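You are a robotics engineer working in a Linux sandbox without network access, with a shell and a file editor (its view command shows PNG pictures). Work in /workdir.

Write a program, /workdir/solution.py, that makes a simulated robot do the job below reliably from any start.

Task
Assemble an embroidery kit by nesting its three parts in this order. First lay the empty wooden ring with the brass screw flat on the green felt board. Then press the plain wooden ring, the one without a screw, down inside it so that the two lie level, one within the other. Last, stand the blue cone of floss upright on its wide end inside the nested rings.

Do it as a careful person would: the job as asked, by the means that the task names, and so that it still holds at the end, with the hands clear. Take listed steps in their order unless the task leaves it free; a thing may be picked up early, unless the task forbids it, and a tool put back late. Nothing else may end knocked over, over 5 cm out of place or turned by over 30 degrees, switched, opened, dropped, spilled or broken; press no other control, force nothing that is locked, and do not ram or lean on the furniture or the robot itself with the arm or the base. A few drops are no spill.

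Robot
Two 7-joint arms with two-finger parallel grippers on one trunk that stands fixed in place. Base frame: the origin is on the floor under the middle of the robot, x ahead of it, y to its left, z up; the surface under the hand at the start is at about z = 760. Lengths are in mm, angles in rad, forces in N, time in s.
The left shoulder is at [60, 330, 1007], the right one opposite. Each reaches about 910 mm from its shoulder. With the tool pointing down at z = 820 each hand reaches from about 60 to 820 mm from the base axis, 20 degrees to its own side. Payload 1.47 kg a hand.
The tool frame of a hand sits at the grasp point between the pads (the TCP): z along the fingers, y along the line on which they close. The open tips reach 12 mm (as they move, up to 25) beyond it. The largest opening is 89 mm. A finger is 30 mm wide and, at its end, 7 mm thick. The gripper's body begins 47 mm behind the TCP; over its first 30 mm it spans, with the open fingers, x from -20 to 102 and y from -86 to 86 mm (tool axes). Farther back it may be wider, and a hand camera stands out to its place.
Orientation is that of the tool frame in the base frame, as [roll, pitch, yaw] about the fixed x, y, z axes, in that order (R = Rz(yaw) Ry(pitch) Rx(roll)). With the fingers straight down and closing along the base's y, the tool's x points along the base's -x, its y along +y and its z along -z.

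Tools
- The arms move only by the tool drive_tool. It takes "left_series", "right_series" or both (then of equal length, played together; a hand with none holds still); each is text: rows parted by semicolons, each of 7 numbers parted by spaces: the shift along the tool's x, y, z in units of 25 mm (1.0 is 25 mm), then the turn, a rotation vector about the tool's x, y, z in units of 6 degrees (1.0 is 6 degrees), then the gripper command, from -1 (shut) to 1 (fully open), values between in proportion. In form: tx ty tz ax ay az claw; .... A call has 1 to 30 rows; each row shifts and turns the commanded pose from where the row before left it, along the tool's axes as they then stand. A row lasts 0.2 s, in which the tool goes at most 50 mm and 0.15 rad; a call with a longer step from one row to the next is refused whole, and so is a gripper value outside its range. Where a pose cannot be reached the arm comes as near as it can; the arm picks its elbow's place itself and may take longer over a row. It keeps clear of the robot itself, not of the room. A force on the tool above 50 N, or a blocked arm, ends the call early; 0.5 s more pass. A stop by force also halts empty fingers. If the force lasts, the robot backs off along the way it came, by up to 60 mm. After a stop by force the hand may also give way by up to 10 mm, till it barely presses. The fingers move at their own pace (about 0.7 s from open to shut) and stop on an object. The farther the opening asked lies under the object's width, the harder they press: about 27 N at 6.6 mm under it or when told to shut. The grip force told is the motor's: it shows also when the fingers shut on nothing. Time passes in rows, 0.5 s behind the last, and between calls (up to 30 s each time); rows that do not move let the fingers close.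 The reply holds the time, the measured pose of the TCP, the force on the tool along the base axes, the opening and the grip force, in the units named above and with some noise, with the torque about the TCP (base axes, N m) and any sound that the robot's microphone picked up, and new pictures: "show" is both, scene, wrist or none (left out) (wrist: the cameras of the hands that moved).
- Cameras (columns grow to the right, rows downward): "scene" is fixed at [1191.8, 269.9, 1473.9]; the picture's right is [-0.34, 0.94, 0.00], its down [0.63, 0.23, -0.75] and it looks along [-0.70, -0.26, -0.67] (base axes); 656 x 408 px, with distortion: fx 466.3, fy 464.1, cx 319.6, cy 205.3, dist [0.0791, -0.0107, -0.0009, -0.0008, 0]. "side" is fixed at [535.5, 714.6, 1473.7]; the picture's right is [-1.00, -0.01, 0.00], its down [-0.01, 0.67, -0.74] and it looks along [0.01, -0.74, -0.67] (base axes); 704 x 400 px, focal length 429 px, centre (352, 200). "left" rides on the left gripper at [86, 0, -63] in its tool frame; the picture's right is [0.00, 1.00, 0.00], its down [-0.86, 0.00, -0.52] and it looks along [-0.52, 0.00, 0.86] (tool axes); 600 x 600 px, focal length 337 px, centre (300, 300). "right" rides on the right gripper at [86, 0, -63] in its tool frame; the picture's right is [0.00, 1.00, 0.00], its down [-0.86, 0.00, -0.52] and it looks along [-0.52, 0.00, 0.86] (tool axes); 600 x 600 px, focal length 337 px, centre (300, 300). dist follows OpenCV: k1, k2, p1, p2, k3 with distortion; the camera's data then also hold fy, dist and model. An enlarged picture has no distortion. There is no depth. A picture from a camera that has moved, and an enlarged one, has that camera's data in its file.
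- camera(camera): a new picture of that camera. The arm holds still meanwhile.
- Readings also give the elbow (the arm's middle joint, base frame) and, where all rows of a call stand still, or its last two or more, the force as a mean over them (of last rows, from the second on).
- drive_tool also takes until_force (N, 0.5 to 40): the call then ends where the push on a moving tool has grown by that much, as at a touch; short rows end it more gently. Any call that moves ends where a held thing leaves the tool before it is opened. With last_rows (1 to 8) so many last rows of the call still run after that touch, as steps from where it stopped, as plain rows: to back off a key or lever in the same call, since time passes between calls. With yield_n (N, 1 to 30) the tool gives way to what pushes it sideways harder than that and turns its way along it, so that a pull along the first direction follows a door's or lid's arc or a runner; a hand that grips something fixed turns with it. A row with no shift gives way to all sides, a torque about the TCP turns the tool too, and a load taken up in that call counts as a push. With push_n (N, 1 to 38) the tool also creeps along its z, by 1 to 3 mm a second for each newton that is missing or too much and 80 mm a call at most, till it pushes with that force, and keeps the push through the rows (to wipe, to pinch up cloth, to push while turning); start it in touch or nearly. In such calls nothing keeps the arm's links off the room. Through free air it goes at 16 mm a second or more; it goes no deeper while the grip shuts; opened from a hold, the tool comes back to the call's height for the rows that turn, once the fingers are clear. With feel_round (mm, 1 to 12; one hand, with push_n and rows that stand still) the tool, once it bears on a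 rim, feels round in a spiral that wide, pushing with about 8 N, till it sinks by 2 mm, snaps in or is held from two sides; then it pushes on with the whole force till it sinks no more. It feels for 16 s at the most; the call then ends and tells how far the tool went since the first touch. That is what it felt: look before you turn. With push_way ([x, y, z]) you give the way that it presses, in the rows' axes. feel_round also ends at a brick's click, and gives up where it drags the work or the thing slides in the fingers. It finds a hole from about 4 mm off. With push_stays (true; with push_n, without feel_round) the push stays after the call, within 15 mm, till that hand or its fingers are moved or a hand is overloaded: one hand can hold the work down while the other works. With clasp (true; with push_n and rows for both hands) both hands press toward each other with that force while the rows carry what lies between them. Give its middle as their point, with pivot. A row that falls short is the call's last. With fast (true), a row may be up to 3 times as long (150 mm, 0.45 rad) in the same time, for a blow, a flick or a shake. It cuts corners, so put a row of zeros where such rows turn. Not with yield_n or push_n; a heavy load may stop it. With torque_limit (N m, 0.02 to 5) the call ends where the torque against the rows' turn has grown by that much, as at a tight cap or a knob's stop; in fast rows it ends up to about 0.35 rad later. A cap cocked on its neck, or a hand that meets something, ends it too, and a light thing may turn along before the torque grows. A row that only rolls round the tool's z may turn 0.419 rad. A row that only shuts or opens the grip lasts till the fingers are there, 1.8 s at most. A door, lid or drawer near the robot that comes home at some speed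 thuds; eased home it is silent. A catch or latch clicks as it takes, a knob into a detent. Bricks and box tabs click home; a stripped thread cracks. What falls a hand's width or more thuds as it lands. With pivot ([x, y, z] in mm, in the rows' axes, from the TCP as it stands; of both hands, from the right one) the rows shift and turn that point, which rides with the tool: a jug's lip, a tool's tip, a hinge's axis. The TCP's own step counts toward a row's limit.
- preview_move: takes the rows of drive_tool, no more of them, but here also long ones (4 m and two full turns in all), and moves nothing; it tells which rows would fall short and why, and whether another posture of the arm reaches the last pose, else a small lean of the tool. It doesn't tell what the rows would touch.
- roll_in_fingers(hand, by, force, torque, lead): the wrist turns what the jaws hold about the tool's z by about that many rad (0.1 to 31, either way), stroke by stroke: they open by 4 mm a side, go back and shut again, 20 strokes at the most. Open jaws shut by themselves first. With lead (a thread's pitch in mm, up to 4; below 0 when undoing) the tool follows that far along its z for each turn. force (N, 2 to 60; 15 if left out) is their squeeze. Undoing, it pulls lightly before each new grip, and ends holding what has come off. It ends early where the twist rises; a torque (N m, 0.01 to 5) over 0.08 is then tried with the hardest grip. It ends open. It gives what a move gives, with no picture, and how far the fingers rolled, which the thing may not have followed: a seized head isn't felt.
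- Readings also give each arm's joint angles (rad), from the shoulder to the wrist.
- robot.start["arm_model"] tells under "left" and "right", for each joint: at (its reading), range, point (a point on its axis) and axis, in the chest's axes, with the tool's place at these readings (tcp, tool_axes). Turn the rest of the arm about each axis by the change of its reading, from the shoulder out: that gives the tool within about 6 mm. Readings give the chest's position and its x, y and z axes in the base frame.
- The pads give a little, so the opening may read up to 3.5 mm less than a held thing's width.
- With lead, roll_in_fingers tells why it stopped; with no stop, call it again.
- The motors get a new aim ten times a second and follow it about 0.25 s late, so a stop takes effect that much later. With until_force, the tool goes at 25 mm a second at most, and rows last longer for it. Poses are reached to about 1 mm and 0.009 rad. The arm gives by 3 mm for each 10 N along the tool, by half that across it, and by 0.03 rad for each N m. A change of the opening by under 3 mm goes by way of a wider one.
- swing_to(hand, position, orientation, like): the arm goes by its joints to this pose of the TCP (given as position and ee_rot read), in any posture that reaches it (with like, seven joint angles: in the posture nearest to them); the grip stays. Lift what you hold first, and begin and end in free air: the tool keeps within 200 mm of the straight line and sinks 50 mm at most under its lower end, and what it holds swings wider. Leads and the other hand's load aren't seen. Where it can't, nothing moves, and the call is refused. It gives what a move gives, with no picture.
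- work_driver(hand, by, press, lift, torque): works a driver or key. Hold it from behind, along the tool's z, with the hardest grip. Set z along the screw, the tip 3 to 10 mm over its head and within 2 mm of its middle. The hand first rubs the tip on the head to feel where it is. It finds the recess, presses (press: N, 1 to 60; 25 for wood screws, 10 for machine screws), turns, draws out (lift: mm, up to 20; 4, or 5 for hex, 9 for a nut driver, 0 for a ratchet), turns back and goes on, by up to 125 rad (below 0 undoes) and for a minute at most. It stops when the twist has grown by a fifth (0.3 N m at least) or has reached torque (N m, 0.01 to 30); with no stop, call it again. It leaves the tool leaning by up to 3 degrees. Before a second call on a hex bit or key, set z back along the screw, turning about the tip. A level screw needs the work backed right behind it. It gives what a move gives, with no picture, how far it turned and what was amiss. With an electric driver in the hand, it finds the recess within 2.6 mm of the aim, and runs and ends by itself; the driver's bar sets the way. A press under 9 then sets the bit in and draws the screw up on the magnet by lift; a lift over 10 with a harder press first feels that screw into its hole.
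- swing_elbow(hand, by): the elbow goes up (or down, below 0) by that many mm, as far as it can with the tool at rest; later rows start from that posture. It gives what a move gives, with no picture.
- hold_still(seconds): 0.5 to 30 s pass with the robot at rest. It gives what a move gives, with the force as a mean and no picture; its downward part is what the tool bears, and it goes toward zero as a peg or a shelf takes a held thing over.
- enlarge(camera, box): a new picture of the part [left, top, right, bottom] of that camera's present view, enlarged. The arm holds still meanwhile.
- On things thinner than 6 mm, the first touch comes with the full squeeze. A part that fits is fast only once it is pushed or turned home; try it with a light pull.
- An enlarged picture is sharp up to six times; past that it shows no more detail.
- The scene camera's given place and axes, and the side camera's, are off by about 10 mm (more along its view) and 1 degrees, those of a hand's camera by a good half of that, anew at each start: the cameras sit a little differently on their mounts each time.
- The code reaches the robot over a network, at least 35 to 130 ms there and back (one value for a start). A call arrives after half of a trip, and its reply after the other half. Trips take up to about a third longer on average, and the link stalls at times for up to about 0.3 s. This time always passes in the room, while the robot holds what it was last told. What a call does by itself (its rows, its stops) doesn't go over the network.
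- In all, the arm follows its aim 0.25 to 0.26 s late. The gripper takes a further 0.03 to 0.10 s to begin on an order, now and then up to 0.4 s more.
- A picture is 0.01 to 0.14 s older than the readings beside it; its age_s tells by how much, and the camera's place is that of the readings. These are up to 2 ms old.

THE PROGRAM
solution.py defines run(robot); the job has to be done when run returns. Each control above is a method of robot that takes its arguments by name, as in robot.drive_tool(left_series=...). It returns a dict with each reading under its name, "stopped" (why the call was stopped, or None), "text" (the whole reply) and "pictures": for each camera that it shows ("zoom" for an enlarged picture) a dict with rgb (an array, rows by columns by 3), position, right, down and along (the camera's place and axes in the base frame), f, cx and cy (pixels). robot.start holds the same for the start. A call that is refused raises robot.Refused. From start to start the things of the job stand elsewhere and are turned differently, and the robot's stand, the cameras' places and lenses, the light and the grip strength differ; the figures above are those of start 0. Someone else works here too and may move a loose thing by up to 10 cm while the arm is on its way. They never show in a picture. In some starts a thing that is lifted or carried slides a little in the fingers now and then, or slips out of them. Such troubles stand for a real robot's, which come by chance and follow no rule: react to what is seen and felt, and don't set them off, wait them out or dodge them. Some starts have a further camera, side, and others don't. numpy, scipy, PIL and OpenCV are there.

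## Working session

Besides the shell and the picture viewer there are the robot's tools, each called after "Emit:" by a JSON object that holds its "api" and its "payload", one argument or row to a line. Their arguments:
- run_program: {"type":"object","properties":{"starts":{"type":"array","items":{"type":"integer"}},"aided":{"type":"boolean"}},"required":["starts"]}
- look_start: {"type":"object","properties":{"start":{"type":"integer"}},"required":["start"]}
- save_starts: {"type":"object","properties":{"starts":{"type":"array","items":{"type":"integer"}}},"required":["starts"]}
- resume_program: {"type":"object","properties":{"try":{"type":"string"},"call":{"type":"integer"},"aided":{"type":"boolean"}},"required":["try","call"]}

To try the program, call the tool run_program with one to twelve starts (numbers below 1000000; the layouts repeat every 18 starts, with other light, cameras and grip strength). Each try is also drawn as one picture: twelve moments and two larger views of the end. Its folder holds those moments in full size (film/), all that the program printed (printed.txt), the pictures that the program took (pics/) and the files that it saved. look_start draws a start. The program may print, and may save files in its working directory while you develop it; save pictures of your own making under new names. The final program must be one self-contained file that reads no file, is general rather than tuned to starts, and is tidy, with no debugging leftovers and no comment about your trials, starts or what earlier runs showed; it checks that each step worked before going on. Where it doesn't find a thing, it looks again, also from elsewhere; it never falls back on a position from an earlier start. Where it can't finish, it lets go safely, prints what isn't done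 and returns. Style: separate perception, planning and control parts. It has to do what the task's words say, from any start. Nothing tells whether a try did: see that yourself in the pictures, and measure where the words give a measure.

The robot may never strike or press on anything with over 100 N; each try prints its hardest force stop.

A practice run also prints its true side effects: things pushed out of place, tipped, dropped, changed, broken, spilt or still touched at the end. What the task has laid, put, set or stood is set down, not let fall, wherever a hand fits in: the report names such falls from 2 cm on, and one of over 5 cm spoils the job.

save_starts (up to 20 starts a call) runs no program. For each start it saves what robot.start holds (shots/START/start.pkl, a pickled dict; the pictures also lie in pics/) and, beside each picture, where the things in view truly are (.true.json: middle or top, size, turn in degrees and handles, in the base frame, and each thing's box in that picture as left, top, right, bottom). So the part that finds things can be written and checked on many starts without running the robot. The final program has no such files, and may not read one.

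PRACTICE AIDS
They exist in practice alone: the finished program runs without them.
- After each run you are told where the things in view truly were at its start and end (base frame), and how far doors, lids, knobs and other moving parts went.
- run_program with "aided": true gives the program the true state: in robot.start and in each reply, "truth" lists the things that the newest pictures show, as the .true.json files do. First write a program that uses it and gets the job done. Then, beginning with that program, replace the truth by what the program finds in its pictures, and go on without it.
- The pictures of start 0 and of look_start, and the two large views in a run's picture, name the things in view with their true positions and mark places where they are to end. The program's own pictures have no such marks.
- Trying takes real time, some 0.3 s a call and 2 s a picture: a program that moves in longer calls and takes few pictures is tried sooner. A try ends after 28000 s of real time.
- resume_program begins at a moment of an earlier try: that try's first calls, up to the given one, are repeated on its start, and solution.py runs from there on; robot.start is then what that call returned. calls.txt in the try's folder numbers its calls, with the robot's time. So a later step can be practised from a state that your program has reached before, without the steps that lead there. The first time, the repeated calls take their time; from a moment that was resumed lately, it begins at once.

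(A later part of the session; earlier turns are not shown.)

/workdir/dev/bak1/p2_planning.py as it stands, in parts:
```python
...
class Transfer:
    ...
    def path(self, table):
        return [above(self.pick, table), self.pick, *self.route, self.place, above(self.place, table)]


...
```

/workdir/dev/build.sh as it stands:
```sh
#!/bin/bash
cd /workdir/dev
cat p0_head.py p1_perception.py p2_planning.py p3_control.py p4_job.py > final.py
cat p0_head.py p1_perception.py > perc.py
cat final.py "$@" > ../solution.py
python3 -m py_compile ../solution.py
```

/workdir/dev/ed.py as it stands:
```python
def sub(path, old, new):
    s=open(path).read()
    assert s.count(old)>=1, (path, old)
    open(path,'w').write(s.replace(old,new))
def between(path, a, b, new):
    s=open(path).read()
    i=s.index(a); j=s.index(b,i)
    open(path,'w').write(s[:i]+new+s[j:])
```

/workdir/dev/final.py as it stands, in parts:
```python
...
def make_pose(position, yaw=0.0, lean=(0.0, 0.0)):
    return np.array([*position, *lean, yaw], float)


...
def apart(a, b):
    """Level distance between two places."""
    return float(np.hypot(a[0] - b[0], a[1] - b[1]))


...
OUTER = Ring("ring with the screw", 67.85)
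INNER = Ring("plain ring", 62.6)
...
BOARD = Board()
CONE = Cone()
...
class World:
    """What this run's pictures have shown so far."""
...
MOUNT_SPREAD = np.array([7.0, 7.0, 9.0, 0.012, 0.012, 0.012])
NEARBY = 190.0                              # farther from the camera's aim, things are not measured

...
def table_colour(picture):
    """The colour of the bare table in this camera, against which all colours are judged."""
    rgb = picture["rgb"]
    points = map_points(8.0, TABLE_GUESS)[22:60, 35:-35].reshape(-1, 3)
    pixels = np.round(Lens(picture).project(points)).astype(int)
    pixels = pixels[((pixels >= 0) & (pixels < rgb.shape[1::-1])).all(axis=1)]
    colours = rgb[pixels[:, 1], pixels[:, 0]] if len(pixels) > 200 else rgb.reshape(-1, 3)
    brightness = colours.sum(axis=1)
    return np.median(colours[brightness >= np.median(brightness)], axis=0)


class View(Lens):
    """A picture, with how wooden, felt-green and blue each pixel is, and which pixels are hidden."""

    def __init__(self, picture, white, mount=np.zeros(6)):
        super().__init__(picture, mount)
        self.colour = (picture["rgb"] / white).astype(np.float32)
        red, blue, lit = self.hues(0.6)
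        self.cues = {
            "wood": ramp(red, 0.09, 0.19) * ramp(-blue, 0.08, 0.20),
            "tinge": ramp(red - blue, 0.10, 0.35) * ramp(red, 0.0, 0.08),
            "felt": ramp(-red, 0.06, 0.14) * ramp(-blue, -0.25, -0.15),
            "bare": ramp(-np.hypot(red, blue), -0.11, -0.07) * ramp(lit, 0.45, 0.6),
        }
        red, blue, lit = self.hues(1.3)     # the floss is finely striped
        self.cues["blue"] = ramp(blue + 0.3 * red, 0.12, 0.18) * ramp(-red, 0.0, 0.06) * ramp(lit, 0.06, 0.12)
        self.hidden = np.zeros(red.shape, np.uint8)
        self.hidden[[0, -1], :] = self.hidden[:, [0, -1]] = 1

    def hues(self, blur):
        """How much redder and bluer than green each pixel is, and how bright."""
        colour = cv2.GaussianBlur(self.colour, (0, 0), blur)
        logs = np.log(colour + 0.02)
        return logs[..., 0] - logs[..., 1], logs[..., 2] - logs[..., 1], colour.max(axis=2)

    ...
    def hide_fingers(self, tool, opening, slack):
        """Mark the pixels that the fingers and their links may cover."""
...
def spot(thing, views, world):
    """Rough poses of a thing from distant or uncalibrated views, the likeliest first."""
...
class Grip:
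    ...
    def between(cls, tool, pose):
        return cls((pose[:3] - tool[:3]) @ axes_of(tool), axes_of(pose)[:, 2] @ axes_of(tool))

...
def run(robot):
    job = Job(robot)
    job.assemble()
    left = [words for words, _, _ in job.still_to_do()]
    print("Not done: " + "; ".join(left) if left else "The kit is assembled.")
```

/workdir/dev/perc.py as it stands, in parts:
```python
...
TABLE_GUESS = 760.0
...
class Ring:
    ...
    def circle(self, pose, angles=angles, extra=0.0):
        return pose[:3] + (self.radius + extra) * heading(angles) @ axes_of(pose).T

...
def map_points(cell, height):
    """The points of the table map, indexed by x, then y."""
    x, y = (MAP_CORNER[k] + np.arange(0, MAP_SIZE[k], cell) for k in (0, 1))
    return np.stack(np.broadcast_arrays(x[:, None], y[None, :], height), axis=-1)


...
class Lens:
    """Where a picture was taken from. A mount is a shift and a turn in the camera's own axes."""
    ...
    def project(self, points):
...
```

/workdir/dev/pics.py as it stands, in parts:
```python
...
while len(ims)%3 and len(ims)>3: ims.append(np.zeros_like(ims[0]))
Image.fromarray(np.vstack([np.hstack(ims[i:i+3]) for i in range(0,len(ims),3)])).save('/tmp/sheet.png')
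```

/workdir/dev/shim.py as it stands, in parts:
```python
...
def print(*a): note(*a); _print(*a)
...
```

```bash
cd /workdir/dev; cat > t_white.py <<'EOF'
import sys,glob,json,re,os,numpy as np,cv2
sys.path.insert(0,'/workdir/dev')
from PIL import Image
from final import *
np.set_printoptions(precision=3,suppress=True,linewidth=200)
def load(f):
    j=json.load(open(f[:-3]+'json')); j['rgb']=np.array(Image.open(f).convert('RGB')); return j
def dirs():
    out={}
    for d in sorted(glob.glob('/workdir/runs/*_start*')): out[int(d.split('start')[-1])]=d
    for d in glob.glob('/workdir/shots/*'): out.setdefault(int(d.split('/')[-1]),d)
    return dict(sorted(out.items()))
if __name__=='__main__':
    rows=[]
    for s,d in dirs().items():
        for cam in ('left','right','scene','side'):
            f=f'{d}/pics/000_{cam}.png'
            if not os.path.exists(f): continue
            p=load(f); w=table_colour(p); v=View(p,w); r,b,l=v.hues(1.3)
            m=cv2.erode(((r<-0.06)&(b<0.15)&(l<0.55)&(l>0.15)).astype(np.uint8),np.ones((9,9)))>0
            rows.append((s,cam,w,(np.median(r[m]),np.median(b[m]),np.median(l[m])) if m.sum()>300 else (np.nan,)*3))
    W=np.array([r[2] for r in rows]); F=np.array([r[3] for r in rows])
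    print(len(rows),'white max pct',np.percentile(W.max(1),[0,5,25,50,75,90,95,100]))
    print('r/g',np.percentile(np.log(W[:,0]/W[:,1]),[0,5,50,95,100]),'b/g',np.percentile(np.log(W[:,2]/W[:,1]),[0,5,50,95,100]))
    for k in range(3): print('felt',np.nanpercentile(F[:,k],[0,2,10,50,90,98,100]))
    for r in sorted(rows,key=lambda r:-np.nan_to_num(r[3][0],nan=-1))[:14]: print(r[0],r[1],r[2],np.array(r[3]))
    print()
    for r in sorted(rows,key=lambda r:-r[2][1])[:14]: print(r[0],r[1],r[2],np.array(r[3]))
EOF
python3 t_white.py
```

```text
400 white max pct [155.   186.95 206.   218.   232.   243.   252.   255.  ]
r/g [-0.016  0.006  0.059  0.108  0.148] b/g [-0.2   -0.179 -0.129 -0.081 -0.008]
felt [-0.228 -0.22  -0.214 -0.203 -0.183 -0.151 -0.11 ]
felt [-0.089 -0.043 -0.032 -0.018 -0.009 -0.004 -0.001]
felt [0.281 0.307 0.355 0.377 0.392 0.403 0.42 ]
303 right [255. 254. 225.] [-0.11  -0.045  0.401]
208 scene [255. 255. 225.] [-0.132 -0.046  0.391]
301 left [255. 237. 199.] [-0.137 -0.024  0.388]
10 scene [255. 244. 202.] [-0.144 -0.041  0.4  ]
208 right [255. 251. 222.] [-0.148 -0.032  0.386]
307 right [234. 217. 186.] [-0.148 -0.049  0.383]
19 right [255. 255. 253.] [-0.15  -0.089  0.413]
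307 side [249. 238. 203.] [-0.15  -0.036  0.392]
124 right [255. 241. 199.] [-0.152 -0.049  0.29 ]
301 right [255. 243. 212.] [-0.157 -0.02   0.384]
307 scene [225. 226. 204.] [-0.16  -0.038  0.388]
30 scene [255. 255. 232.] [-0.163 -0.042  0.405]
10 side [223. 201. 166.] [-0.164 -0.051  0.381]
303 side [242. 227. 195.] [-0.165 -0.043  0.391]

19 right [255. 255. 253.] [-0.15  -0.089  0.413]
30 scene [255. 255. 232.] [-0.163 -0.042  0.405]
208 scene [255. 255. 225.] [-0.132 -0.046  0.391]
303 right [255. 254. 225.] [-0.11  -0.045  0.401]
208 right [255. 251. 222.] [-0.148 -0.032  0.386]
1009 right [254. 246. 211.] [-0.18  -0.022  0.374]
10 scene [255. 244. 202.] [-0.144 -0.041  0.4  ]
301 right [255. 243. 212.] [-0.157 -0.02   0.384]
1007 left [252. 242. 210.] [nan nan nan]
21 right [252. 241. 208.] [-0.185 -0.025  0.342]
124 right [255. 241. 199.] [-0.152 -0.049  0.29 ]
303 left [254. 241. 207.] [-0.169 -0.033  0.406]
122 right [254. 240. 220.] [-0.175 -0.02   0.38 ]
208 left [253. 240. 211.] [nan nan nan]
```

```bash
cd /workdir/dev; cat > /tmp/t.py <<'EOF'
import sys; sys.path.insert(0,'/workdir/dev')
from t_white import *
D=dirs(); ims=[]
for s,cam in [(19,'right'),(30,'scene'),(208,'scene'),(303,'right'),(307,'right'),(124,'right')]:
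    p=load(f'{D[s]}/pics/000_{cam}.png'); rgb=p['rgb']
    im=np.zeros((600,660,3),np.uint8); im[:rgb.shape[0],:rgb.shape[1]]=rgb[:600,:660]; cv2.putText(im,f'{s} {cam}',(5,25),0,0.8,(255,0,0),2); ims.append(cv2.resize(im,(495,450)))
    pts=map_points(3.0,TABLE_GUESS)[58:160,90:-90].reshape(-1,3)
    px=np.round(Lens(p).project(pts)).astype(int); px=px[((px>=0)&(px<rgb.shape[1::-1])).all(1)]
    sm=cv2.GaussianBlur(rgb.astype(np.float32),(0,0),1.5); c=sm[px[:,1],px[:,0]]
    print(s,cam,len(c))
    for lo,hi in [(150,180),(180,200),(200,215),(215,230),(230,240),(240,248),(248,252),(252,256)]:
        m=(c.max(1)>=lo)&(c.max(1)<hi)
        if m.sum()>5: print('   ',lo,hi,m.sum(),np.median(np.log(c[m,0]/c[m,1])).round(3),np.median(np.log(c[m,2]/c[m,1])).round(3))
Image.fromarray(np.vstack([np.hstack(ims[:3]),np.hstack(ims[3:])])).save('/tmp/sheet.png')
EOF
python3 /tmp/t.py
```

```text
19 right 26751
    150 180 574 0.125 -0.151
    180 200 386 0.076 -0.112
    200 215 320 0.045 -0.091
    215 230 317 0.045 -0.09
    230 240 301 0.049 -0.092
    240 248 414 0.042 -0.088
    248 252 369 0.031 -0.083
    252 256 19441 0.0 -0.03
30 scene 34280
    150 180 1212 0.036 -0.091
    180 200 667 0.062 -0.143
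    200 215 664 0.048 -0.136
    215 230 1010 0.042 -0.133
    230 240 1092 0.039 -0.132
    240 248 2752 0.037 -0.131
    248 252 3777 0.033 -0.131
    252 256 19361 0.001 -0.102
208 scene 33694
    150 180 1171 0.15 -0.268
    180 200 960 0.069 -0.172
    200 215 1028 0.066 -0.164
    215 230 1924 0.063 -0.16
    230 240 2526 0.059 -0.155
    240 248 2450 0.054 -0.153
    248 252 1207 0.046 -0.152
    252 256 18249 0.001 -0.129
303 right 24870
    150 180 883 0.17 -0.243
    180 200 369 0.113 -0.178
    200 215 333 0.097 -0.159
    215 230 489 0.091 -0.153
    230 240 442 0.087 -0.152
    240 248 983 0.077 -0.148
    248 252 1102 0.069 -0.142
    252 256 16143 0.005 -0.126
307 right 22644
    150 180 674 0.13 -0.201
    180 200 699 0.126 -0.192
    200 215 872 0.117 -0.186
    215 230 5513 0.087 -0.166
    230 240 11196 0.079 -0.155
    240 248 32 0.056 -0.126
124 right 14311
    150 180 261 0.099 -0.226
    180 200 621 0.101 -0.217
    200 215 734 0.101 -0.216
    215 230 654 0.099 -0.212
    230 240 597 0.093 -0.208
    240 248 832 0.083 -0.204
    248 252 1395 0.077 -0.197
    252 256 7114 0.056 -0.188
```

View /tmp/sheet.png

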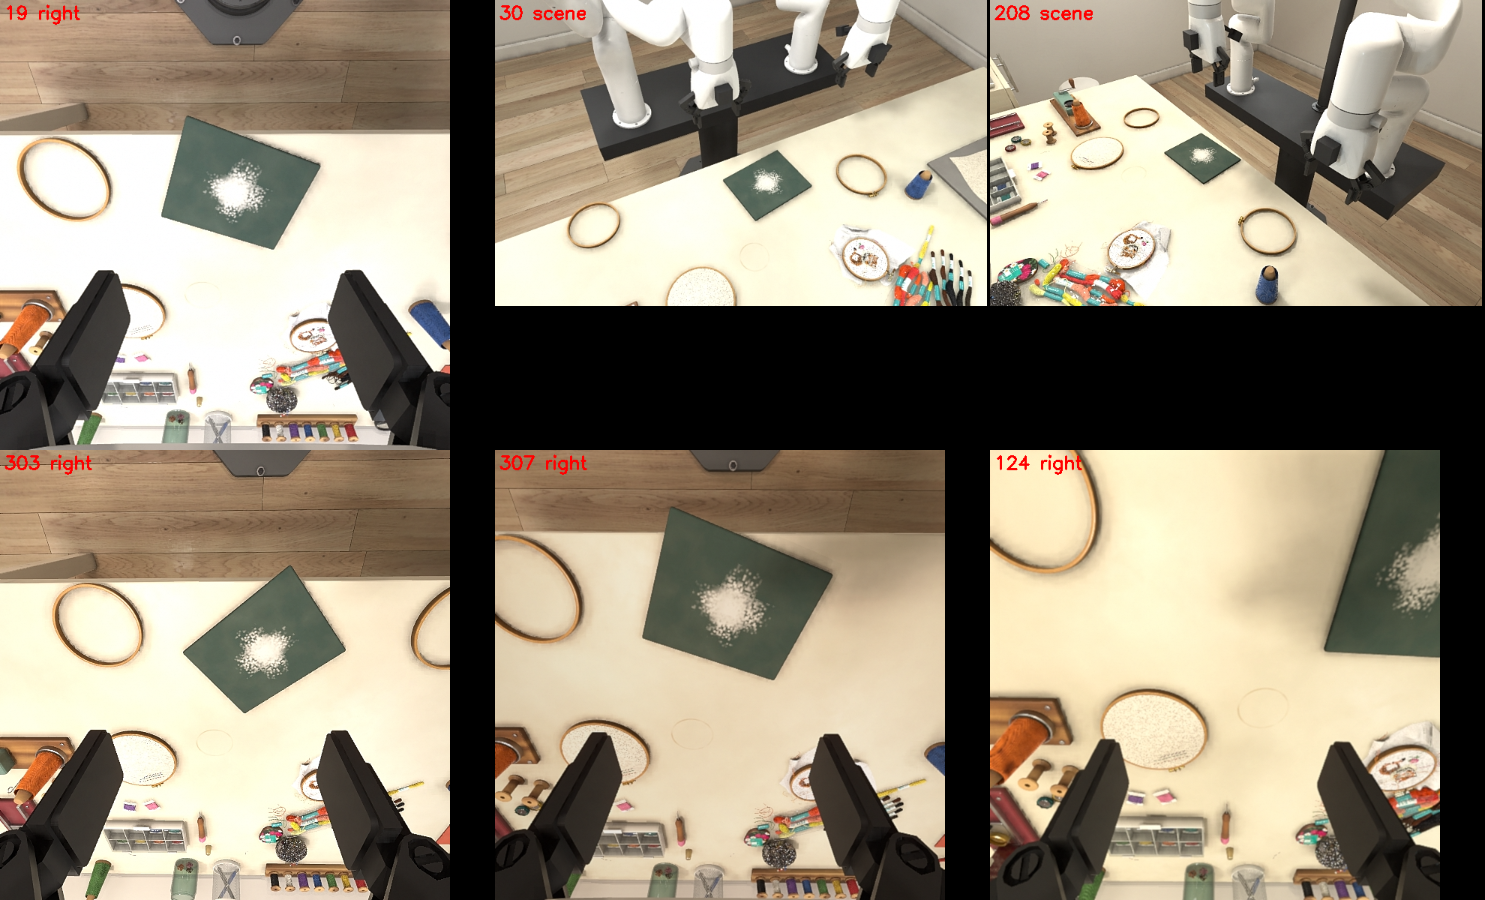

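```bash
cd /workdir/dev && cp final.py old_027.py && cat > /tmp/e.py <<'EOF'
import sys; sys.path.insert(0,'/workdir/dev')
from ed import sub, between
sub('p1_perception.py', """NEARBY = 190.0 """, """CLIPPED = 248                               # a colour channel this high is overexposed
NEARBY = 190.0 """)
between('p1_perception.py', "    points = map_points(8.0, TABLE_GUESS)", "class View(Lens)", '''    points = map_points(4.0, TABLE_GUESS)[44:120, 70:-70].reshape(-1, 3)
    pixels = np.round(Lens(picture).project(points)).astype(int)
    pixels = pixels[((pixels >= 0) & (pixels < rgb.shape[1::-1])).all(axis=1)]
    colours = rgb[pixels[:, 1], pixels[:, 0]] if len(pixels) > 800 else rgb.reshape(-1, 3)
    brightness = colours.sum(axis=1)
    white = np.median(colours[brightness >= np.median(brightness)], axis=0)
    shaded = colours[(brightness > 0.8 * white.sum()) & (colours.max(axis=1) < CLIPPED)]
    if white.max() < CLIPPED or len(shaded) < 30:
        return white
    hue = np.median(shaded, axis=0)         # an overexposed table shows its hue only in the shade
    return hue * (white / hue).max()


''')
sub('p1_perception.py', """        self.colour = (picture["rgb"] / white).astype(np.float32)
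""", """        colour = (picture["rgb"] / white).astype(np.float32)
        self.colour = np.where(picture["rgb"] < CLIPPED, colour, colour.max(axis=2, keepdims=True))
""")
EOF
python3 /tmp/e.py && cat p0_head.py p1_perception.py p2_planning.py p3_control.py p4_job.py > final.py && python3 t_white.py
```

```text
400 white max pct [155.    186.95  206.    218.    232.    243.    256.534 288.796]
r/g [-0.016  0.013  0.061  0.109  0.148] b/g [-0.213 -0.179 -0.13  -0.082 -0.027]
felt [-0.228 -0.22  -0.214 -0.203 -0.188 -0.173 -0.148]
felt [-0.051 -0.039 -0.029 -0.017 -0.008 -0.004 -0.001]
felt [0.281 0.307 0.355 0.376 0.392 0.399 0.42 ]
307 right [234. 217. 186.] [-0.148 -0.049  0.383]
307 scene [224. 226. 204.] [-0.156 -0.038  0.388]
10 side [223. 201. 166.] [-0.164 -0.051  0.381]
307 side [256.704 241.667 203.   ] [-0.164 -0.021  0.386]
303 side [242. 227. 195.] [-0.166 -0.043  0.39 ]
307 left [246. 225. 191.] [-0.168 -0.043  0.366]
17 left [233. 214. 183.] [-0.169 -0.02   0.396]
303 scene [240. 227. 196.] [-0.172 -0.038  0.397]
1010 right [229. 199. 168.] [-0.174 -0.039  0.358]
1010 left [229. 220. 197.] [-0.174 -0.03   0.357]
29 left [206. 198. 174.] [-0.175 -0.024  0.368]
10 right [239. 219. 181.] [-0.177 -0.047  0.388]
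1013 right [246. 223. 192.] [-0.177 -0.035  0.372]
303 left [260.906 244.734 207.   ] [-0.18  -0.019  0.4  ]

19 right [288.796 275.448 253.   ] [-0.193 -0.015  0.383]
208 scene [279.188 262.696 225.   ] [-0.188 -0.017  0.381]
30 scene [273.873 262.556 232.   ] [-0.202 -0.014  0.394]
303 right [284.646 261.024 225.   ] [-0.186 -0.019  0.391]
208 right [270.704 254.847 222.   ] [-0.188 -0.017  0.38 ]
1009 right [262.01  248.964 212.   ] [-0.198 -0.015  0.37 ]
10 scene [270.838 248.268 202.   ] [-0.183 -0.024  0.394]
1007 left [261.775 247.107 211.   ] [nan nan nan]
124 right [269.168 246.162 199.   ] [-0.182 -0.029  0.284]
301 right [266.104 245.125 212.   ] [-0.189 -0.012  0.381]
303 left [260.906 244.734 207.   ] [-0.18  -0.019  0.4  ]
208 left [260.122 244.492 211.   ] [nan nan nan]
21 right [257.731 243.653 209.   ] [-0.195 -0.02   0.339]
122 right [260.099 242.759 220.   ] [-0.187 -0.009  0.376]
```

Emit:
{"api": "save_starts", "payload": {
  "starts": [1019,1020,1021,1022,1023,1024,1025,1026,1027,1028,1029,1030,1031,1032,1033,1034,1035,1036,1037,1038]
}}

```text
shots/1019: start.pkl, pics/000_scene.true.json, pics/000_right.true.json, pics/000_left.true.json, pics/000_side.true.json
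shots/1020: start.pkl, pics/000_scene.true.json, pics/000_right.true.json, pics/000_left.true.json, pics/000_side.true.json
shots/1021: start.pkl, pics/000_scene.true.json, pics/000_right.true.json, pics/000_left.true.json, pics/000_side.true.json
shots/1022: start.pkl, pics/000_scene.true.json, pics/000_right.true.json, pics/000_left.true.json, pics/000_side.true.json
shots/1023: start.pkl, pics/000_scene.true.json, pics/000_right.true.json, pics/000_left.true.json, pics/000_side.true.json
shots/1024: start.pkl, pics/000_scene.true.json, pics/000_right.true.json, pics/000_left.true.json, pics/000_side.true.json
shots/1025: start.pkl, pics/000_scene.true.json, pics/000_right.true.json, pics/000_left.true.json, pics/000_side.true.json
shots/1026: start.pkl, pics/000_scene.true.json, pics/000_right.true.json, pics/000_left.true.json, pics/000_side.true.json
shots/1027: start.pkl, pics/000_scene.true.json, pics/000_right.true.json, pics/000_left.true.json, pics/000_side.true.json
shots/1028: start.pkl, pics/000_scene.true.json, pics/000_right.true.json, pics/000_left.true.json, pics/000_side.true.json
shots/1029: start.pkl, pics/000_scene.true.json, pics/000_right.true.json, pics/000_left.true.json, pics/000_side.true.json
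shots/1030: start.pkl, pics/000_scene.true.json, pics/000_right.true.json, pics/000_left.true.json, pics/000_side.true.json
shots/1031: start.pkl, pics/000_scene.true.json, pics/000_right.true.json, pics/000_left.true.json, pics/000_side.true.json
shots/1032: start.pkl, pics/000_scene.true.json, pics/000_right.true.json, pics/000_left.true.json, pics/000_side.true.json
shots/1033: start.pkl, pics/000_scene.true.json, pics/000_right.true.json, pics/000_left.true.json, pics/000_side.true.json
shots/1034: start.pkl, pics/000_scene.true.json, pics/000_right.true.json, pics/000_left.true.json, pics/000_side.true.json
shots/1035: start.pkl, pics/000_scene.true.json, pics/000_right.true.json, pics/000_left.true.json, pics/000_side.true.json
shots/1036: start.pkl, pics/000_scene.true.json, pics/000_right.true.json, pics/000_left.true.json, pics/000_side.true.json
shots/1037: start.pkl, pics/000_scene.true.json, pics/000_right.true.json, pics/000_left.true.json, pics/000_side.true.json
shots/1038: start.pkl, pics/000_scene.true.json, pics/000_right.true.json, pics/000_left.true.json, pics/000_side.true.json
```

Emit:
{"api": "save_starts", "payload": {
  "starts": [1039,1040,1041,1042,1043,1044,1045,1046,1047,1048,1049,1050,1051,1052,1053,1054,1055,1056,1057,1058]
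}}

```text
shots/1039: start.pkl, pics/000_scene.true.json, pics/000_right.true.json, pics/000_left.true.json, pics/000_side.true.json
shots/1040: start.pkl, pics/000_scene.true.json, pics/000_right.true.json, pics/000_left.true.json, pics/000_side.true.json
shots/1041: start.pkl, pics/000_scene.true.json, pics/000_right.true.json, pics/000_left.true.json, pics/000_side.true.json
shots/1042: start.pkl, pics/000_scene.true.json, pics/000_right.true.json, pics/000_left.true.json, pics/000_side.true.json
shots/1043: start.pkl, pics/000_scene.true.json, pics/000_right.true.json, pics/000_left.true.json, pics/000_side.true.json
shots/1044: start.pkl, pics/000_scene.true.json, pics/000_right.true.json, pics/000_left.true.json, pics/000_side.true.json
shots/1045: start.pkl, pics/000_scene.true.json, pics/000_right.true.json, pics/000_left.true.json, pics/000_side.true.json
shots/1046: start.pkl, pics/000_scene.true.json, pics/000_right.true.json, pics/000_left.true.json, pics/000_side.true.json
shots/1047: start.pkl, pics/000_scene.true.json, pics/000_right.true.json, pics/000_left.true.json, pics/000_side.true.json
shots/1048: start.pkl, pics/000_scene.true.json, pics/000_right.true.json, pics/000_left.true.json, pics/000_side.true.json
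shots/1049: start.pkl, pics/000_scene.true.json, pics/000_right.true.json, pics/000_left.true.json, pics/000_side.true.json
shots/1050: start.pkl, pics/000_scene.true.json, pics/000_right.true.json, pics/000_left.true.json, pics/000_side.true.json
shots/1051: start.pkl, pics/000_scene.true.json, pics/000_right.true.json, pics/000_left.true.json, pics/000_side.true.json
shots/1052: start.pkl, pics/000_scene.true.json, pics/000_right.true.json, pics/000_left.true.json, pics/000_side.true.json
shots/1053: start.pkl, pics/000_scene.true.json, pics/000_right.true.json, pics/000_left.true.json, pics/000_side.true.json
shots/1054: start.pkl, pics/000_scene.true.json, pics/000_right.true.json, pics/000_left.true.json, pics/000_side.true.json
shots/1055: start.pkl, pics/000_scene.true.json, pics/000_right.true.json, pics/000_left.true.json, pics/000_side.true.json
shots/1056: start.pkl, pics/000_scene.true.json, pics/000_right.true.json, pics/000_left.true.json, pics/000_side.true.json
shots/1057: start.pkl, pics/000_scene.true.json, pics/000_right.true.json, pics/000_left.true.json, pics/000_side.true.json
shots/1058: start.pkl, pics/000_scene.true.json, pics/000_right.true.json, pics/000_left.true.json, pics/000_side.true.json
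```

Emit:
{"api": "save_starts", "payload": {
  "starts": [1059,1060,1061,1062,1063,1064,1065,1066,1067,1068,1069,1070,1071,1072,1073,1074,1075,1076,1077,1078]
}}

```text
shots/1059: start.pkl, pics/000_scene.true.json, pics/000_right.true.json, pics/000_left.true.json, pics/000_side.true.json
shots/1060: start.pkl, pics/000_scene.true.json, pics/000_right.true.json, pics/000_left.true.json, pics/000_side.true.json
shots/1061: start.pkl, pics/000_scene.true.json, pics/000_right.true.json, pics/000_left.true.json, pics/000_side.true.json
shots/1062: start.pkl, pics/000_scene.true.json, pics/000_right.true.json, pics/000_left.true.json, pics/000_side.true.json
shots/1063: start.pkl, pics/000_scene.true.json, pics/000_right.true.json, pics/000_left.true.json, pics/000_side.true.json
shots/1064: start.pkl, pics/000_scene.true.json, pics/000_right.true.json, pics/000_left.true.json, pics/000_side.true.json
shots/1065: start.pkl, pics/000_scene.true.json, pics/000_right.true.json, pics/000_left.true.json, pics/000_side.true.json
shots/1066: start.pkl, pics/000_scene.true.json, pics/000_right.true.json, pics/000_left.true.json, pics/000_side.true.json
shots/1067: start.pkl, pics/000_scene.true.json, pics/000_right.true.json, pics/000_left.true.json, pics/000_side.true.json
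shots/1068: start.pkl, pics/000_scene.true.json, pics/000_right.true.json, pics/000_left.true.json, pics/000_side.true.json
shots/1069: start.pkl, pics/000_scene.true.json, pics/000_right.true.json, pics/000_left.true.json, pics/000_side.true.json
shots/1070: start.pkl, pics/000_scene.true.json, pics/000_right.true.json, pics/000_left.true.json, pics/000_side.true.json
shots/1071: start.pkl, pics/000_scene.true.json, pics/000_right.true.json, pics/000_left.true.json, pics/000_side.true.json
shots/1072: start.pkl, pics/000_scene.true.json, pics/000_right.true.json, pics/000_left.true.json, pics/000_side.true.json
shots/1073: start.pkl, pics/000_scene.true.json, pics/000_right.true.json, pics/000_left.true.json, pics/000_side.true.json
shots/1074: start.pkl, pics/000_scene.true.json, pics/000_right.true.json, pics/000_left.true.json, pics/000_side.true.json
shots/1075: start.pkl, pics/000_scene.true.json, pics/000_right.true.json, pics/000_left.true.json, pics/000_side.true.json
shots/1076: start.pkl, pics/000_scene.true.json, pics/000_right.true.json, pics/000_left.true.json, pics/000_side.true.json
shots/1077: start.pkl, pics/000_scene.true.json, pics/000_right.true.json, pics/000_left.true.json, pics/000_side.true.json
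shots/1078: start.pkl, pics/000_scene.true.json, pics/000_right.true.json, pics/000_left.true.json, pics/000_side.true.json
```

Emit:
{"api": "save_starts", "payload": {
  "starts": [1079,1080,1081,1082,1083,1084,1085,1086,1087,1088,1089,1090,1091,1092,1093,1094,1095,1096,1097,1098]
}}

```text
shots/1079: start.pkl, pics/000_scene.true.json, pics/000_right.true.json, pics/000_left.true.json, pics/000_side.true.json
shots/1080: start.pkl, pics/000_scene.true.json, pics/000_right.true.json, pics/000_left.true.json, pics/000_side.true.json
shots/1081: start.pkl, pics/000_scene.true.json, pics/000_right.true.json, pics/000_left.true.json, pics/000_side.true.json
shots/1082: start.pkl, pics/000_scene.true.json, pics/000_right.true.json, pics/000_left.true.json, pics/000_side.true.json
shots/1083: start.pkl, pics/000_scene.true.json, pics/000_right.true.json, pics/000_left.true.json, pics/000_side.true.json
shots/1084: start.pkl, pics/000_scene.true.json, pics/000_right.true.json, pics/000_left.true.json, pics/000_side.true.json
shots/1085: start.pkl, pics/000_scene.true.json, pics/000_right.true.json, pics/000_left.true.json, pics/000_side.true.json
shots/1086: start.pkl, pics/000_scene.true.json, pics/000_right.true.json, pics/000_left.true.json, pics/000_side.true.json
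shots/1087: start.pkl, pics/000_scene.true.json, pics/000_right.true.json, pics/000_left.true.json, pics/000_side.true.json
shots/1088: start.pkl, pics/000_scene.true.json, pics/000_right.true.json, pics/000_left.true.json, pics/000_side.true.json
shots/1089: start.pkl, pics/000_scene.true.json, pics/000_right.true.json, pics/000_left.true.json, pics/000_side.true.json
shots/1090: start.pkl, pics/000_scene.true.json, pics/000_right.true.json, pics/000_left.true.json, pics/000_side.true.json
shots/1091: start.pkl, pics/000_scene.true.json, pics/000_right.true.json, pics/000_left.true.json, pics/000_side.true.json
shots/1092: start.pkl, pics/000_scene.true.json, pics/000_right.true.json, pics/000_left.true.json, pics/000_side.true.json
shots/1093: start.pkl, pics/000_scene.true.json, pics/000_right.true.json, pics/000_left.true.json, pics/000_side.true.json
shots/1094: start.pkl, pics/000_scene.true.json, pics/000_right.true.json, pics/000_left.true.json, pics/000_side.true.json
shots/1095: start.pkl, pics/000_scene.true.json, pics/000_right.true.json, pics/000_left.true.json, pics/000_side.true.json
shots/1096: start.pkl, pics/000_scene.true.json, pics/000_right.true.json, pics/000_left.true.json, pics/000_side.true.json
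shots/1097: start.pkl, pics/000_scene.true.json, pics/000_right.true.json, pics/000_left.true.json, pics/000_side.true.json
shots/1098: start.pkl, pics/000_scene.true.json, pics/000_right.true.json, pics/000_left.true.json, pics/000_side.true.json
```

Emit:
{"api": "save_starts", "payload": {
  "starts": [1099,1100,1101,1102,1103,1104,1105,1106,1107,1108,1109,1110,1111,1112,1113,1114,1115,1116,1117,1118]
}}

```text
shots/1099: start.pkl, pics/000_scene.true.json, pics/000_right.true.json, pics/000_left.true.json, pics/000_side.true.json
shots/1100: start.pkl, pics/000_scene.true.json, pics/000_right.true.json, pics/000_left.true.json, pics/000_side.true.json
shots/1101: start.pkl, pics/000_scene.true.json, pics/000_right.true.json, pics/000_left.true.json, pics/000_side.true.json
shots/1102: start.pkl, pics/000_scene.true.json, pics/000_right.true.json, pics/000_left.true.json, pics/000_side.true.json
shots/1103: start.pkl, pics/000_scene.true.json, pics/000_right.true.json, pics/000_left.true.json, pics/000_side.true.json
shots/1104: start.pkl, pics/000_scene.true.json, pics/000_right.true.json, pics/000_left.true.json, pics/000_side.true.json
shots/1105: start.pkl, pics/000_scene.true.json, pics/000_right.true.json, pics/000_left.true.json, pics/000_side.true.json
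shots/1106: start.pkl, pics/000_scene.true.json, pics/000_right.true.json, pics/000_left.true.json, pics/000_side.true.json
shots/1107: start.pkl, pics/000_scene.true.json, pics/000_right.true.json, pics/000_left.true.json, pics/000_side.true.json
shots/1108: start.pkl, pics/000_scene.true.json, pics/000_right.true.json, pics/000_left.true.json, pics/000_side.true.json
shots/1109: start.pkl, pics/000_scene.true.json, pics/000_right.true.json, pics/000_left.true.json, pics/000_side.true.json
shots/1110: start.pkl, pics/000_scene.true.json, pics/000_right.true.json, pics/000_left.true.json, pics/000_side.true.json
shots/1111: start.pkl, pics/000_scene.true.json, pics/000_right.true.json, pics/000_left.true.json, pics/000_side.true.json
shots/1112: start.pkl, pics/000_scene.true.json, pics/000_right.true.json, pics/000_left.true.json, pics/000_side.true.json
shots/1113: start.pkl, pics/000_scene.true.json, pics/000_right.true.json, pics/000_left.true.json, pics/000_side.true.json
shots/1114: start.pkl, pics/000_scene.true.json, pics/000_right.true.json, pics/000_left.true.json, pics/000_side.true.json
shots/1115: start.pkl, pics/000_scene.true.json, pics/000_right.true.json, pics/000_left.true.json, pics/000_side.true.json
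shots/1116: start.pkl, pics/000_scene.true.json, pics/000_right.true.json, pics/000_left.true.json, pics/000_side.true.json
shots/1117: start.pkl, pics/000_scene.true.json, pics/000_right.true.json, pics/000_left.true.json, pics/000_side.true.json
shots/1118: start.pkl, pics/000_scene.true.json, pics/000_right.true.json, pics/000_left.true.json, pics/000_side.true.json
```

```bash
cd /workdir/dev; cat t_spot.py | head -40; cat > t_ext.py <<'EOF'
from t_white import *
import pickle
rows=[]
for s,d in dirs().items():
    for cam in ('left','right'):
        p=load(f'{d}/pics/000_{cam}.png'); w=table_colour(p); v=View(p,w); r,b,l=v.hues(1.3)
        m=cv2.erode(((r<-0.06)&(b<0.15)&(l<0.55)&(l>0.15)).astype(np.uint8),np.ones((9,9)))>0
        felt=np.median(r[m]) if m.sum()>300 else np.nan
        r0,b0,l0=v.hues(0.6)
        grain=np.std((r0-cv2.GaussianBlur(r0,(0,0),4))[m]) if m.sum()>300 else np.nan
        g=p['rgb'].astype(np.float32).mean(2)/w.mean()
        gr=np.hypot(cv2.Sobel(g,-1,1,0),cv2.Sobel(g,-1,0,1)); g2=cv2.GaussianBlur(g,(0,0),2); gr2=np.hypot(cv2.Sobel(g2,-1,1,0),cv2.Sobel(g2,-1,0,1))
        sharp=np.percentile(gr,99.7)/np.percentile(gr2,99.7)
        t=(l>0.85)&(np.hypot(r,b)<0.15)
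        rows.append(dict(s=s,cam=cam,level=w.max(),rg=np.log(w[0]/w[1]),bg=np.log(w[2]/w[1]),felt=felt,grain=grain,sharp=sharp,dark=np.median(l[m]) if m.sum()>300 else np.nan,shade=np.ptp(np.percentile(r[t],[3,97]))))
for key in ('level','rg','bg','felt','grain','sharp','dark','shade'):
    R=sorted([r for r in rows if np.isfinite(r[key])],key=lambda r:r[key])
    f=lambda L:' '.join('%d%s:%.3g'%(r['s'],r['cam'][0],r[key]) for r in L)
    print(key,'median %.3g'%R[len(R)//2][key],'\n   low ',f(R[:7]),'\n   high',f(R[::-1][:7]))
EOF
python3 t_ext.py
```

```text
import sys,pickle,json,time; sys.path.insert(0,'dev')
from perc import *
np.set_printoptions(precision=1,suppress=True,linewidth=200)
names={BOARD:'felt bead board',OUTER:'outer ring',INNER:'inner hoop ring',CONE:'floss cone'}
for i in range(36):
    s=pickle.load(open(f'shots/{i}/start.pkl','rb'))
    T={t['name']:t for t in reversed(json.load(open(f'shots/{i}/pics/000_scene.true.json'))['things'])}
    views={}
    for c,p in s['pictures'].items():
        v=views[c]=View(p,table_colour(p))
        if c in('left','right'): v.hide_fingers(make_pose(s[c+'_position']),89,10)
    out=[];t0=time.time()
    for th,n in names.items():
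        c=T[n].get('top',T[n].get('centre'))
        for sel in (('scene','left','right'),('scene',)):
            r=spot(th,[views[k] for k in sel],World())
            out.append('/'.join('%d'%apart(x,c) for x in r[:2]) or '-')
        out.append('|')
    print(i,*out,round(time.time()-t0,1))Traceback (most recent call last):
  File "/workdir/dev/t_ext.py", line 6, in <module>
    p=load(f'{d}/pics/000_{cam}.png'); w=table_colour(p); v=View(p,w); r,b,l=v.hues(1.3)
  File "/workdir/dev/t_white.py", line 7, in load
    j=json.load(open(f[:-3]+'json')); j['rgb']=np.array(Image.open(f).convert('RGB')); return j
                ~~~~^^^^^^^^^^^^^^^
FileNotFoundError: [Errno 2] No such file or directory: '/workdir/runs/022_start134/pics/000_left.json'
```

```bash
cd /workdir/dev; ls ../runs/022_start134 ../runs/022_start134/pics | head; ls -d ../runs/*start134; sed -i "s|    for d in sorted(glob.glob('/workdir/runs/\*_start\*')): out\[int(d.split('start')\[-1\])\]=d|    for d in sorted(glob.glob('/workdir/runs/*_start*')):\n        if os.path.exists(d+'/pics/000_left.json'): out[int(d.split('start')[-1])]=d|" t_white.py; python3 t_ext.py
```

```text
../runs/022_start134:
calls.txt
film
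film.png
printed.txt
solution.py
../runs/020_start134
../runs/021_start134
../runs/022_start134
level median 218 
   low  15l:155 1041r:160 1059l:170 113l:173 1008l:174 1015l:175 215l:176 
   high 1079l:298 19r:289 303r:285 1095l:283 1091l:276 301l:272 208r:271
rg median 0.0603 
   low  1039r:-0.019 12l:-0.0157 210l:-0.015 1019l:-0.0137 213r:-0.0107 1014r:-0.0105 34r:-0.0099 
   high 1037r:0.181 1081r:0.166 1028r:0.161 1020l:0.156 1092r:0.147 1029r:0.147 1010r:0.14
bg median -0.128 
   low  1044r:-0.235 1081r:-0.224 1037r:-0.222 1053l:-0.219 1092r:-0.218 1029r:-0.218 124r:-0.213 
   high 1014r:-0.0265 1051r:-0.0417 1099l:-0.0428 1074r:-0.0436 210l:-0.0456 213r:-0.0491 1082r:-0.0557
felt median -0.199 
   low  1067l:-0.252 1055l:-0.251 1039l:-0.227 1059l:-0.224 1005l:-0.223 1014r:-0.22 18r:-0.219 
   high 307r:-0.148 307l:-0.168 1033l:-0.168 17l:-0.169 1010r:-0.174 1010l:-0.174 29l:-0.175
grain median 0.0124 
   low  10l:0.00918 301r:0.00928 1075l:0.00942 301l:0.00943 1081r:0.00951 1095l:0.00954 123r:0.00962 
   high 1055l:0.0436 15l:0.0247 6l:0.0205 2l:0.0204 1006l:0.0195 125l:0.0191 1039l:0.019
sharp median 2.35 
   low  1l:1.75 10r:1.75 1005r:1.75 31l:1.76 1011l:1.76 1108r:1.78 1066l:1.78 
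   high 32r:3.07 1019l:3.06 1097l:3.05 111l:3.03 1065l:3.01 122l:3 1059l:2.99
dark median 0.376 
   low  1064l:0.265 1015r:0.281 124r:0.284 1100l:0.285 7r:0.291 1061r:0.292 2l:0.292 
   high 1055l:0.53 1067l:0.491 205l:0.42 1095l:0.418 300l:0.412 1065l:0.41 1038l:0.407
shade median 0.0348 
   low  19r:0.00908 1068l:0.0146 1095l:0.0149 1104l:0.0159 1020r:0.0174 12r:0.02 1051l:0.0207 
   high 307r:0.0638 1098l:0.0592 124r:0.0575 1033r:0.0543 116l:0.051 1033l:0.0504 110r:0.0503ls: cannot access '../runs/022_start134/pics': No such file or directory
```

```bash
cd /workdir/dev; cat > /tmp/t.py <<'EOF'
import sys; sys.path.insert(0,'/workdir/dev')
from t_white import *
D=dirs(); ims=[]
for s,cam in [(1055,'left'),(1067,'left'),(1079,'left'),(1095,'left'),(1041,'right'),(1037,'right')]:
    p=load(f'{D[s]}/pics/000_{cam}.png'); rgb=p['rgb']; print(s,cam,table_colour(p), p['position'])
    im=rgb.copy(); pts=map_points(4.0,TABLE_GUESS)[44:120, 70:-70]
    for q in np.round(Lens(p).project(pts[::5,::5].reshape(-1,3))).astype(int): cv2.circle(im,tuple(map(int,q)),1,(255,0,0),-1)
    cv2.putText(im,f'{s} {cam}',(5,25),0,0.8,(255,0,0),2); ims.append(cv2.resize(im,(450,450),interpolation=cv2.INTER_AREA))
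Image.fromarray(np.vstack([np.hstack(ims[:3]),np.hstack(ims[3:])])).save('/tmp/sheet.png')
EOF
python3 /tmp/t.py
```

```text
1055 left [202. 180. 151.] [341.7, 476.8, 1066.7]
1067 left [236. 220. 189.] [473.5, 329.3, 1054.5]
1079 left [298.37  280.365 254.   ] [335.1, 328.9, 1111.9]
1095 left [283.2 268.8 240. ] [301.6, 253.4, 1144.3]
1041 right [160. 152. 134.] [363.3, -108.1, 1057.9]
1037 right [205. 171. 137.] [304.3, -25.2, 1139.7]
```

View /tmp/sheet.png

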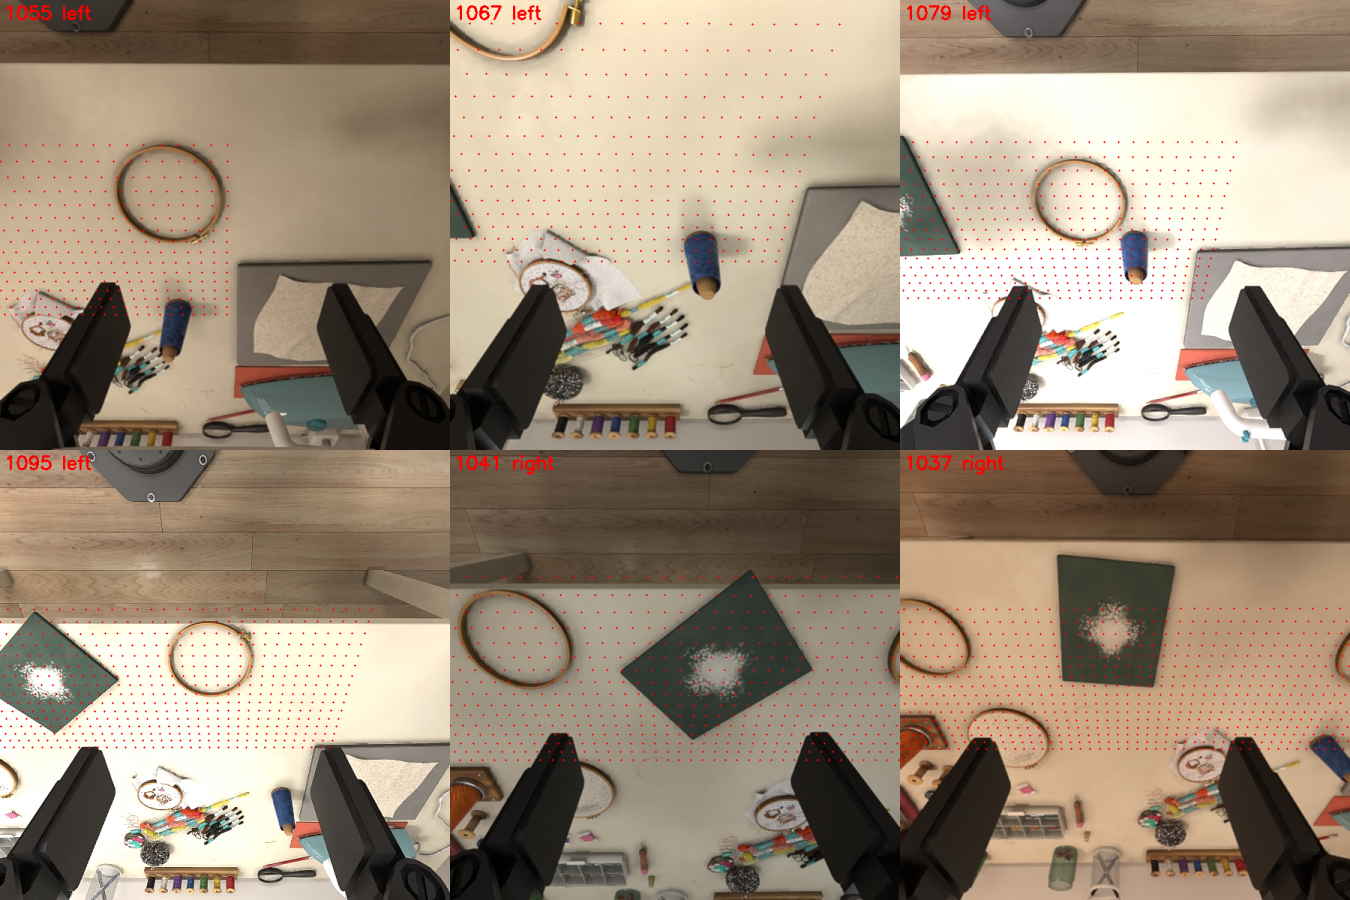

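```bash
cd /workdir/dev; cat > t_spot2.py <<'EOF'
import sys,pickle,json,time,glob
from multiprocessing import Pool
from final import *
names={BOARD:'felt bead board',OUTER:'outer ring',INNER:'inner hoop ring',CONE:'floss cone'}
def one(d):
    cv2.setNumThreads(1)
    s=pickle.load(open(f'{d}/start.pkl','rb'))
    T={}
    for f in glob.glob(f'{d}/pics/*.true.json'):
        for t in json.load(open(f))['things']:
            if not (t['name']=='floss cone' and t['centre'][1]<-380): T.setdefault(t['name'],t)
    views=[]
    for c,p in s['pictures'].items():
        v=View(p,table_colour(p)); views.append(v)
        if c in('left','right'): v.hide_fingers(make_pose(s[c+'_position']),89,12)
    out=[]
    for th,n in names.items():
        c=T[n].get('top',T[n].get('centre'))
        r=[apart(x,c) for x in spot(th,views,World())[:2]]
        out.append(next((k for k,x in enumerate(r) if x<60),9))
    return d.split('/')[-1],out
if __name__=='__main__':
    R=Pool(2).map(one,sorted(glob.glob('/workdir/shots/*')))
    A=np.array([r[1] for r in R]); print(len(A),'first',(A==0).sum(0),'second',(A==1).sum(0),'missed',(A==9).sum(0))
    print([r for r in R if 9 in r[1]])
EOF
time OMP_NUM_THREADS=1 python3 t_spot2.py
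python3 - <<'EOF'
import sys; sys.path.insert(0,'/workdir/dev')
from ed import sub
sub('/workdir/dev/p4_job.py','''    print("Not done: " + "; ".join(left) if left else "The kit is assembled.")''','''    print("Not done, or not seen to be done: " + "; ".join(left) if left else "The kit is assembled.")''')
EOF
./build.sh shim.py
```

```text
156 first [156 156 153 156] second [0 0 3 0] missed [0 0 0 0]
[]
real	8m45.235s
user	16m36.271s
sys	0m19.040s
```

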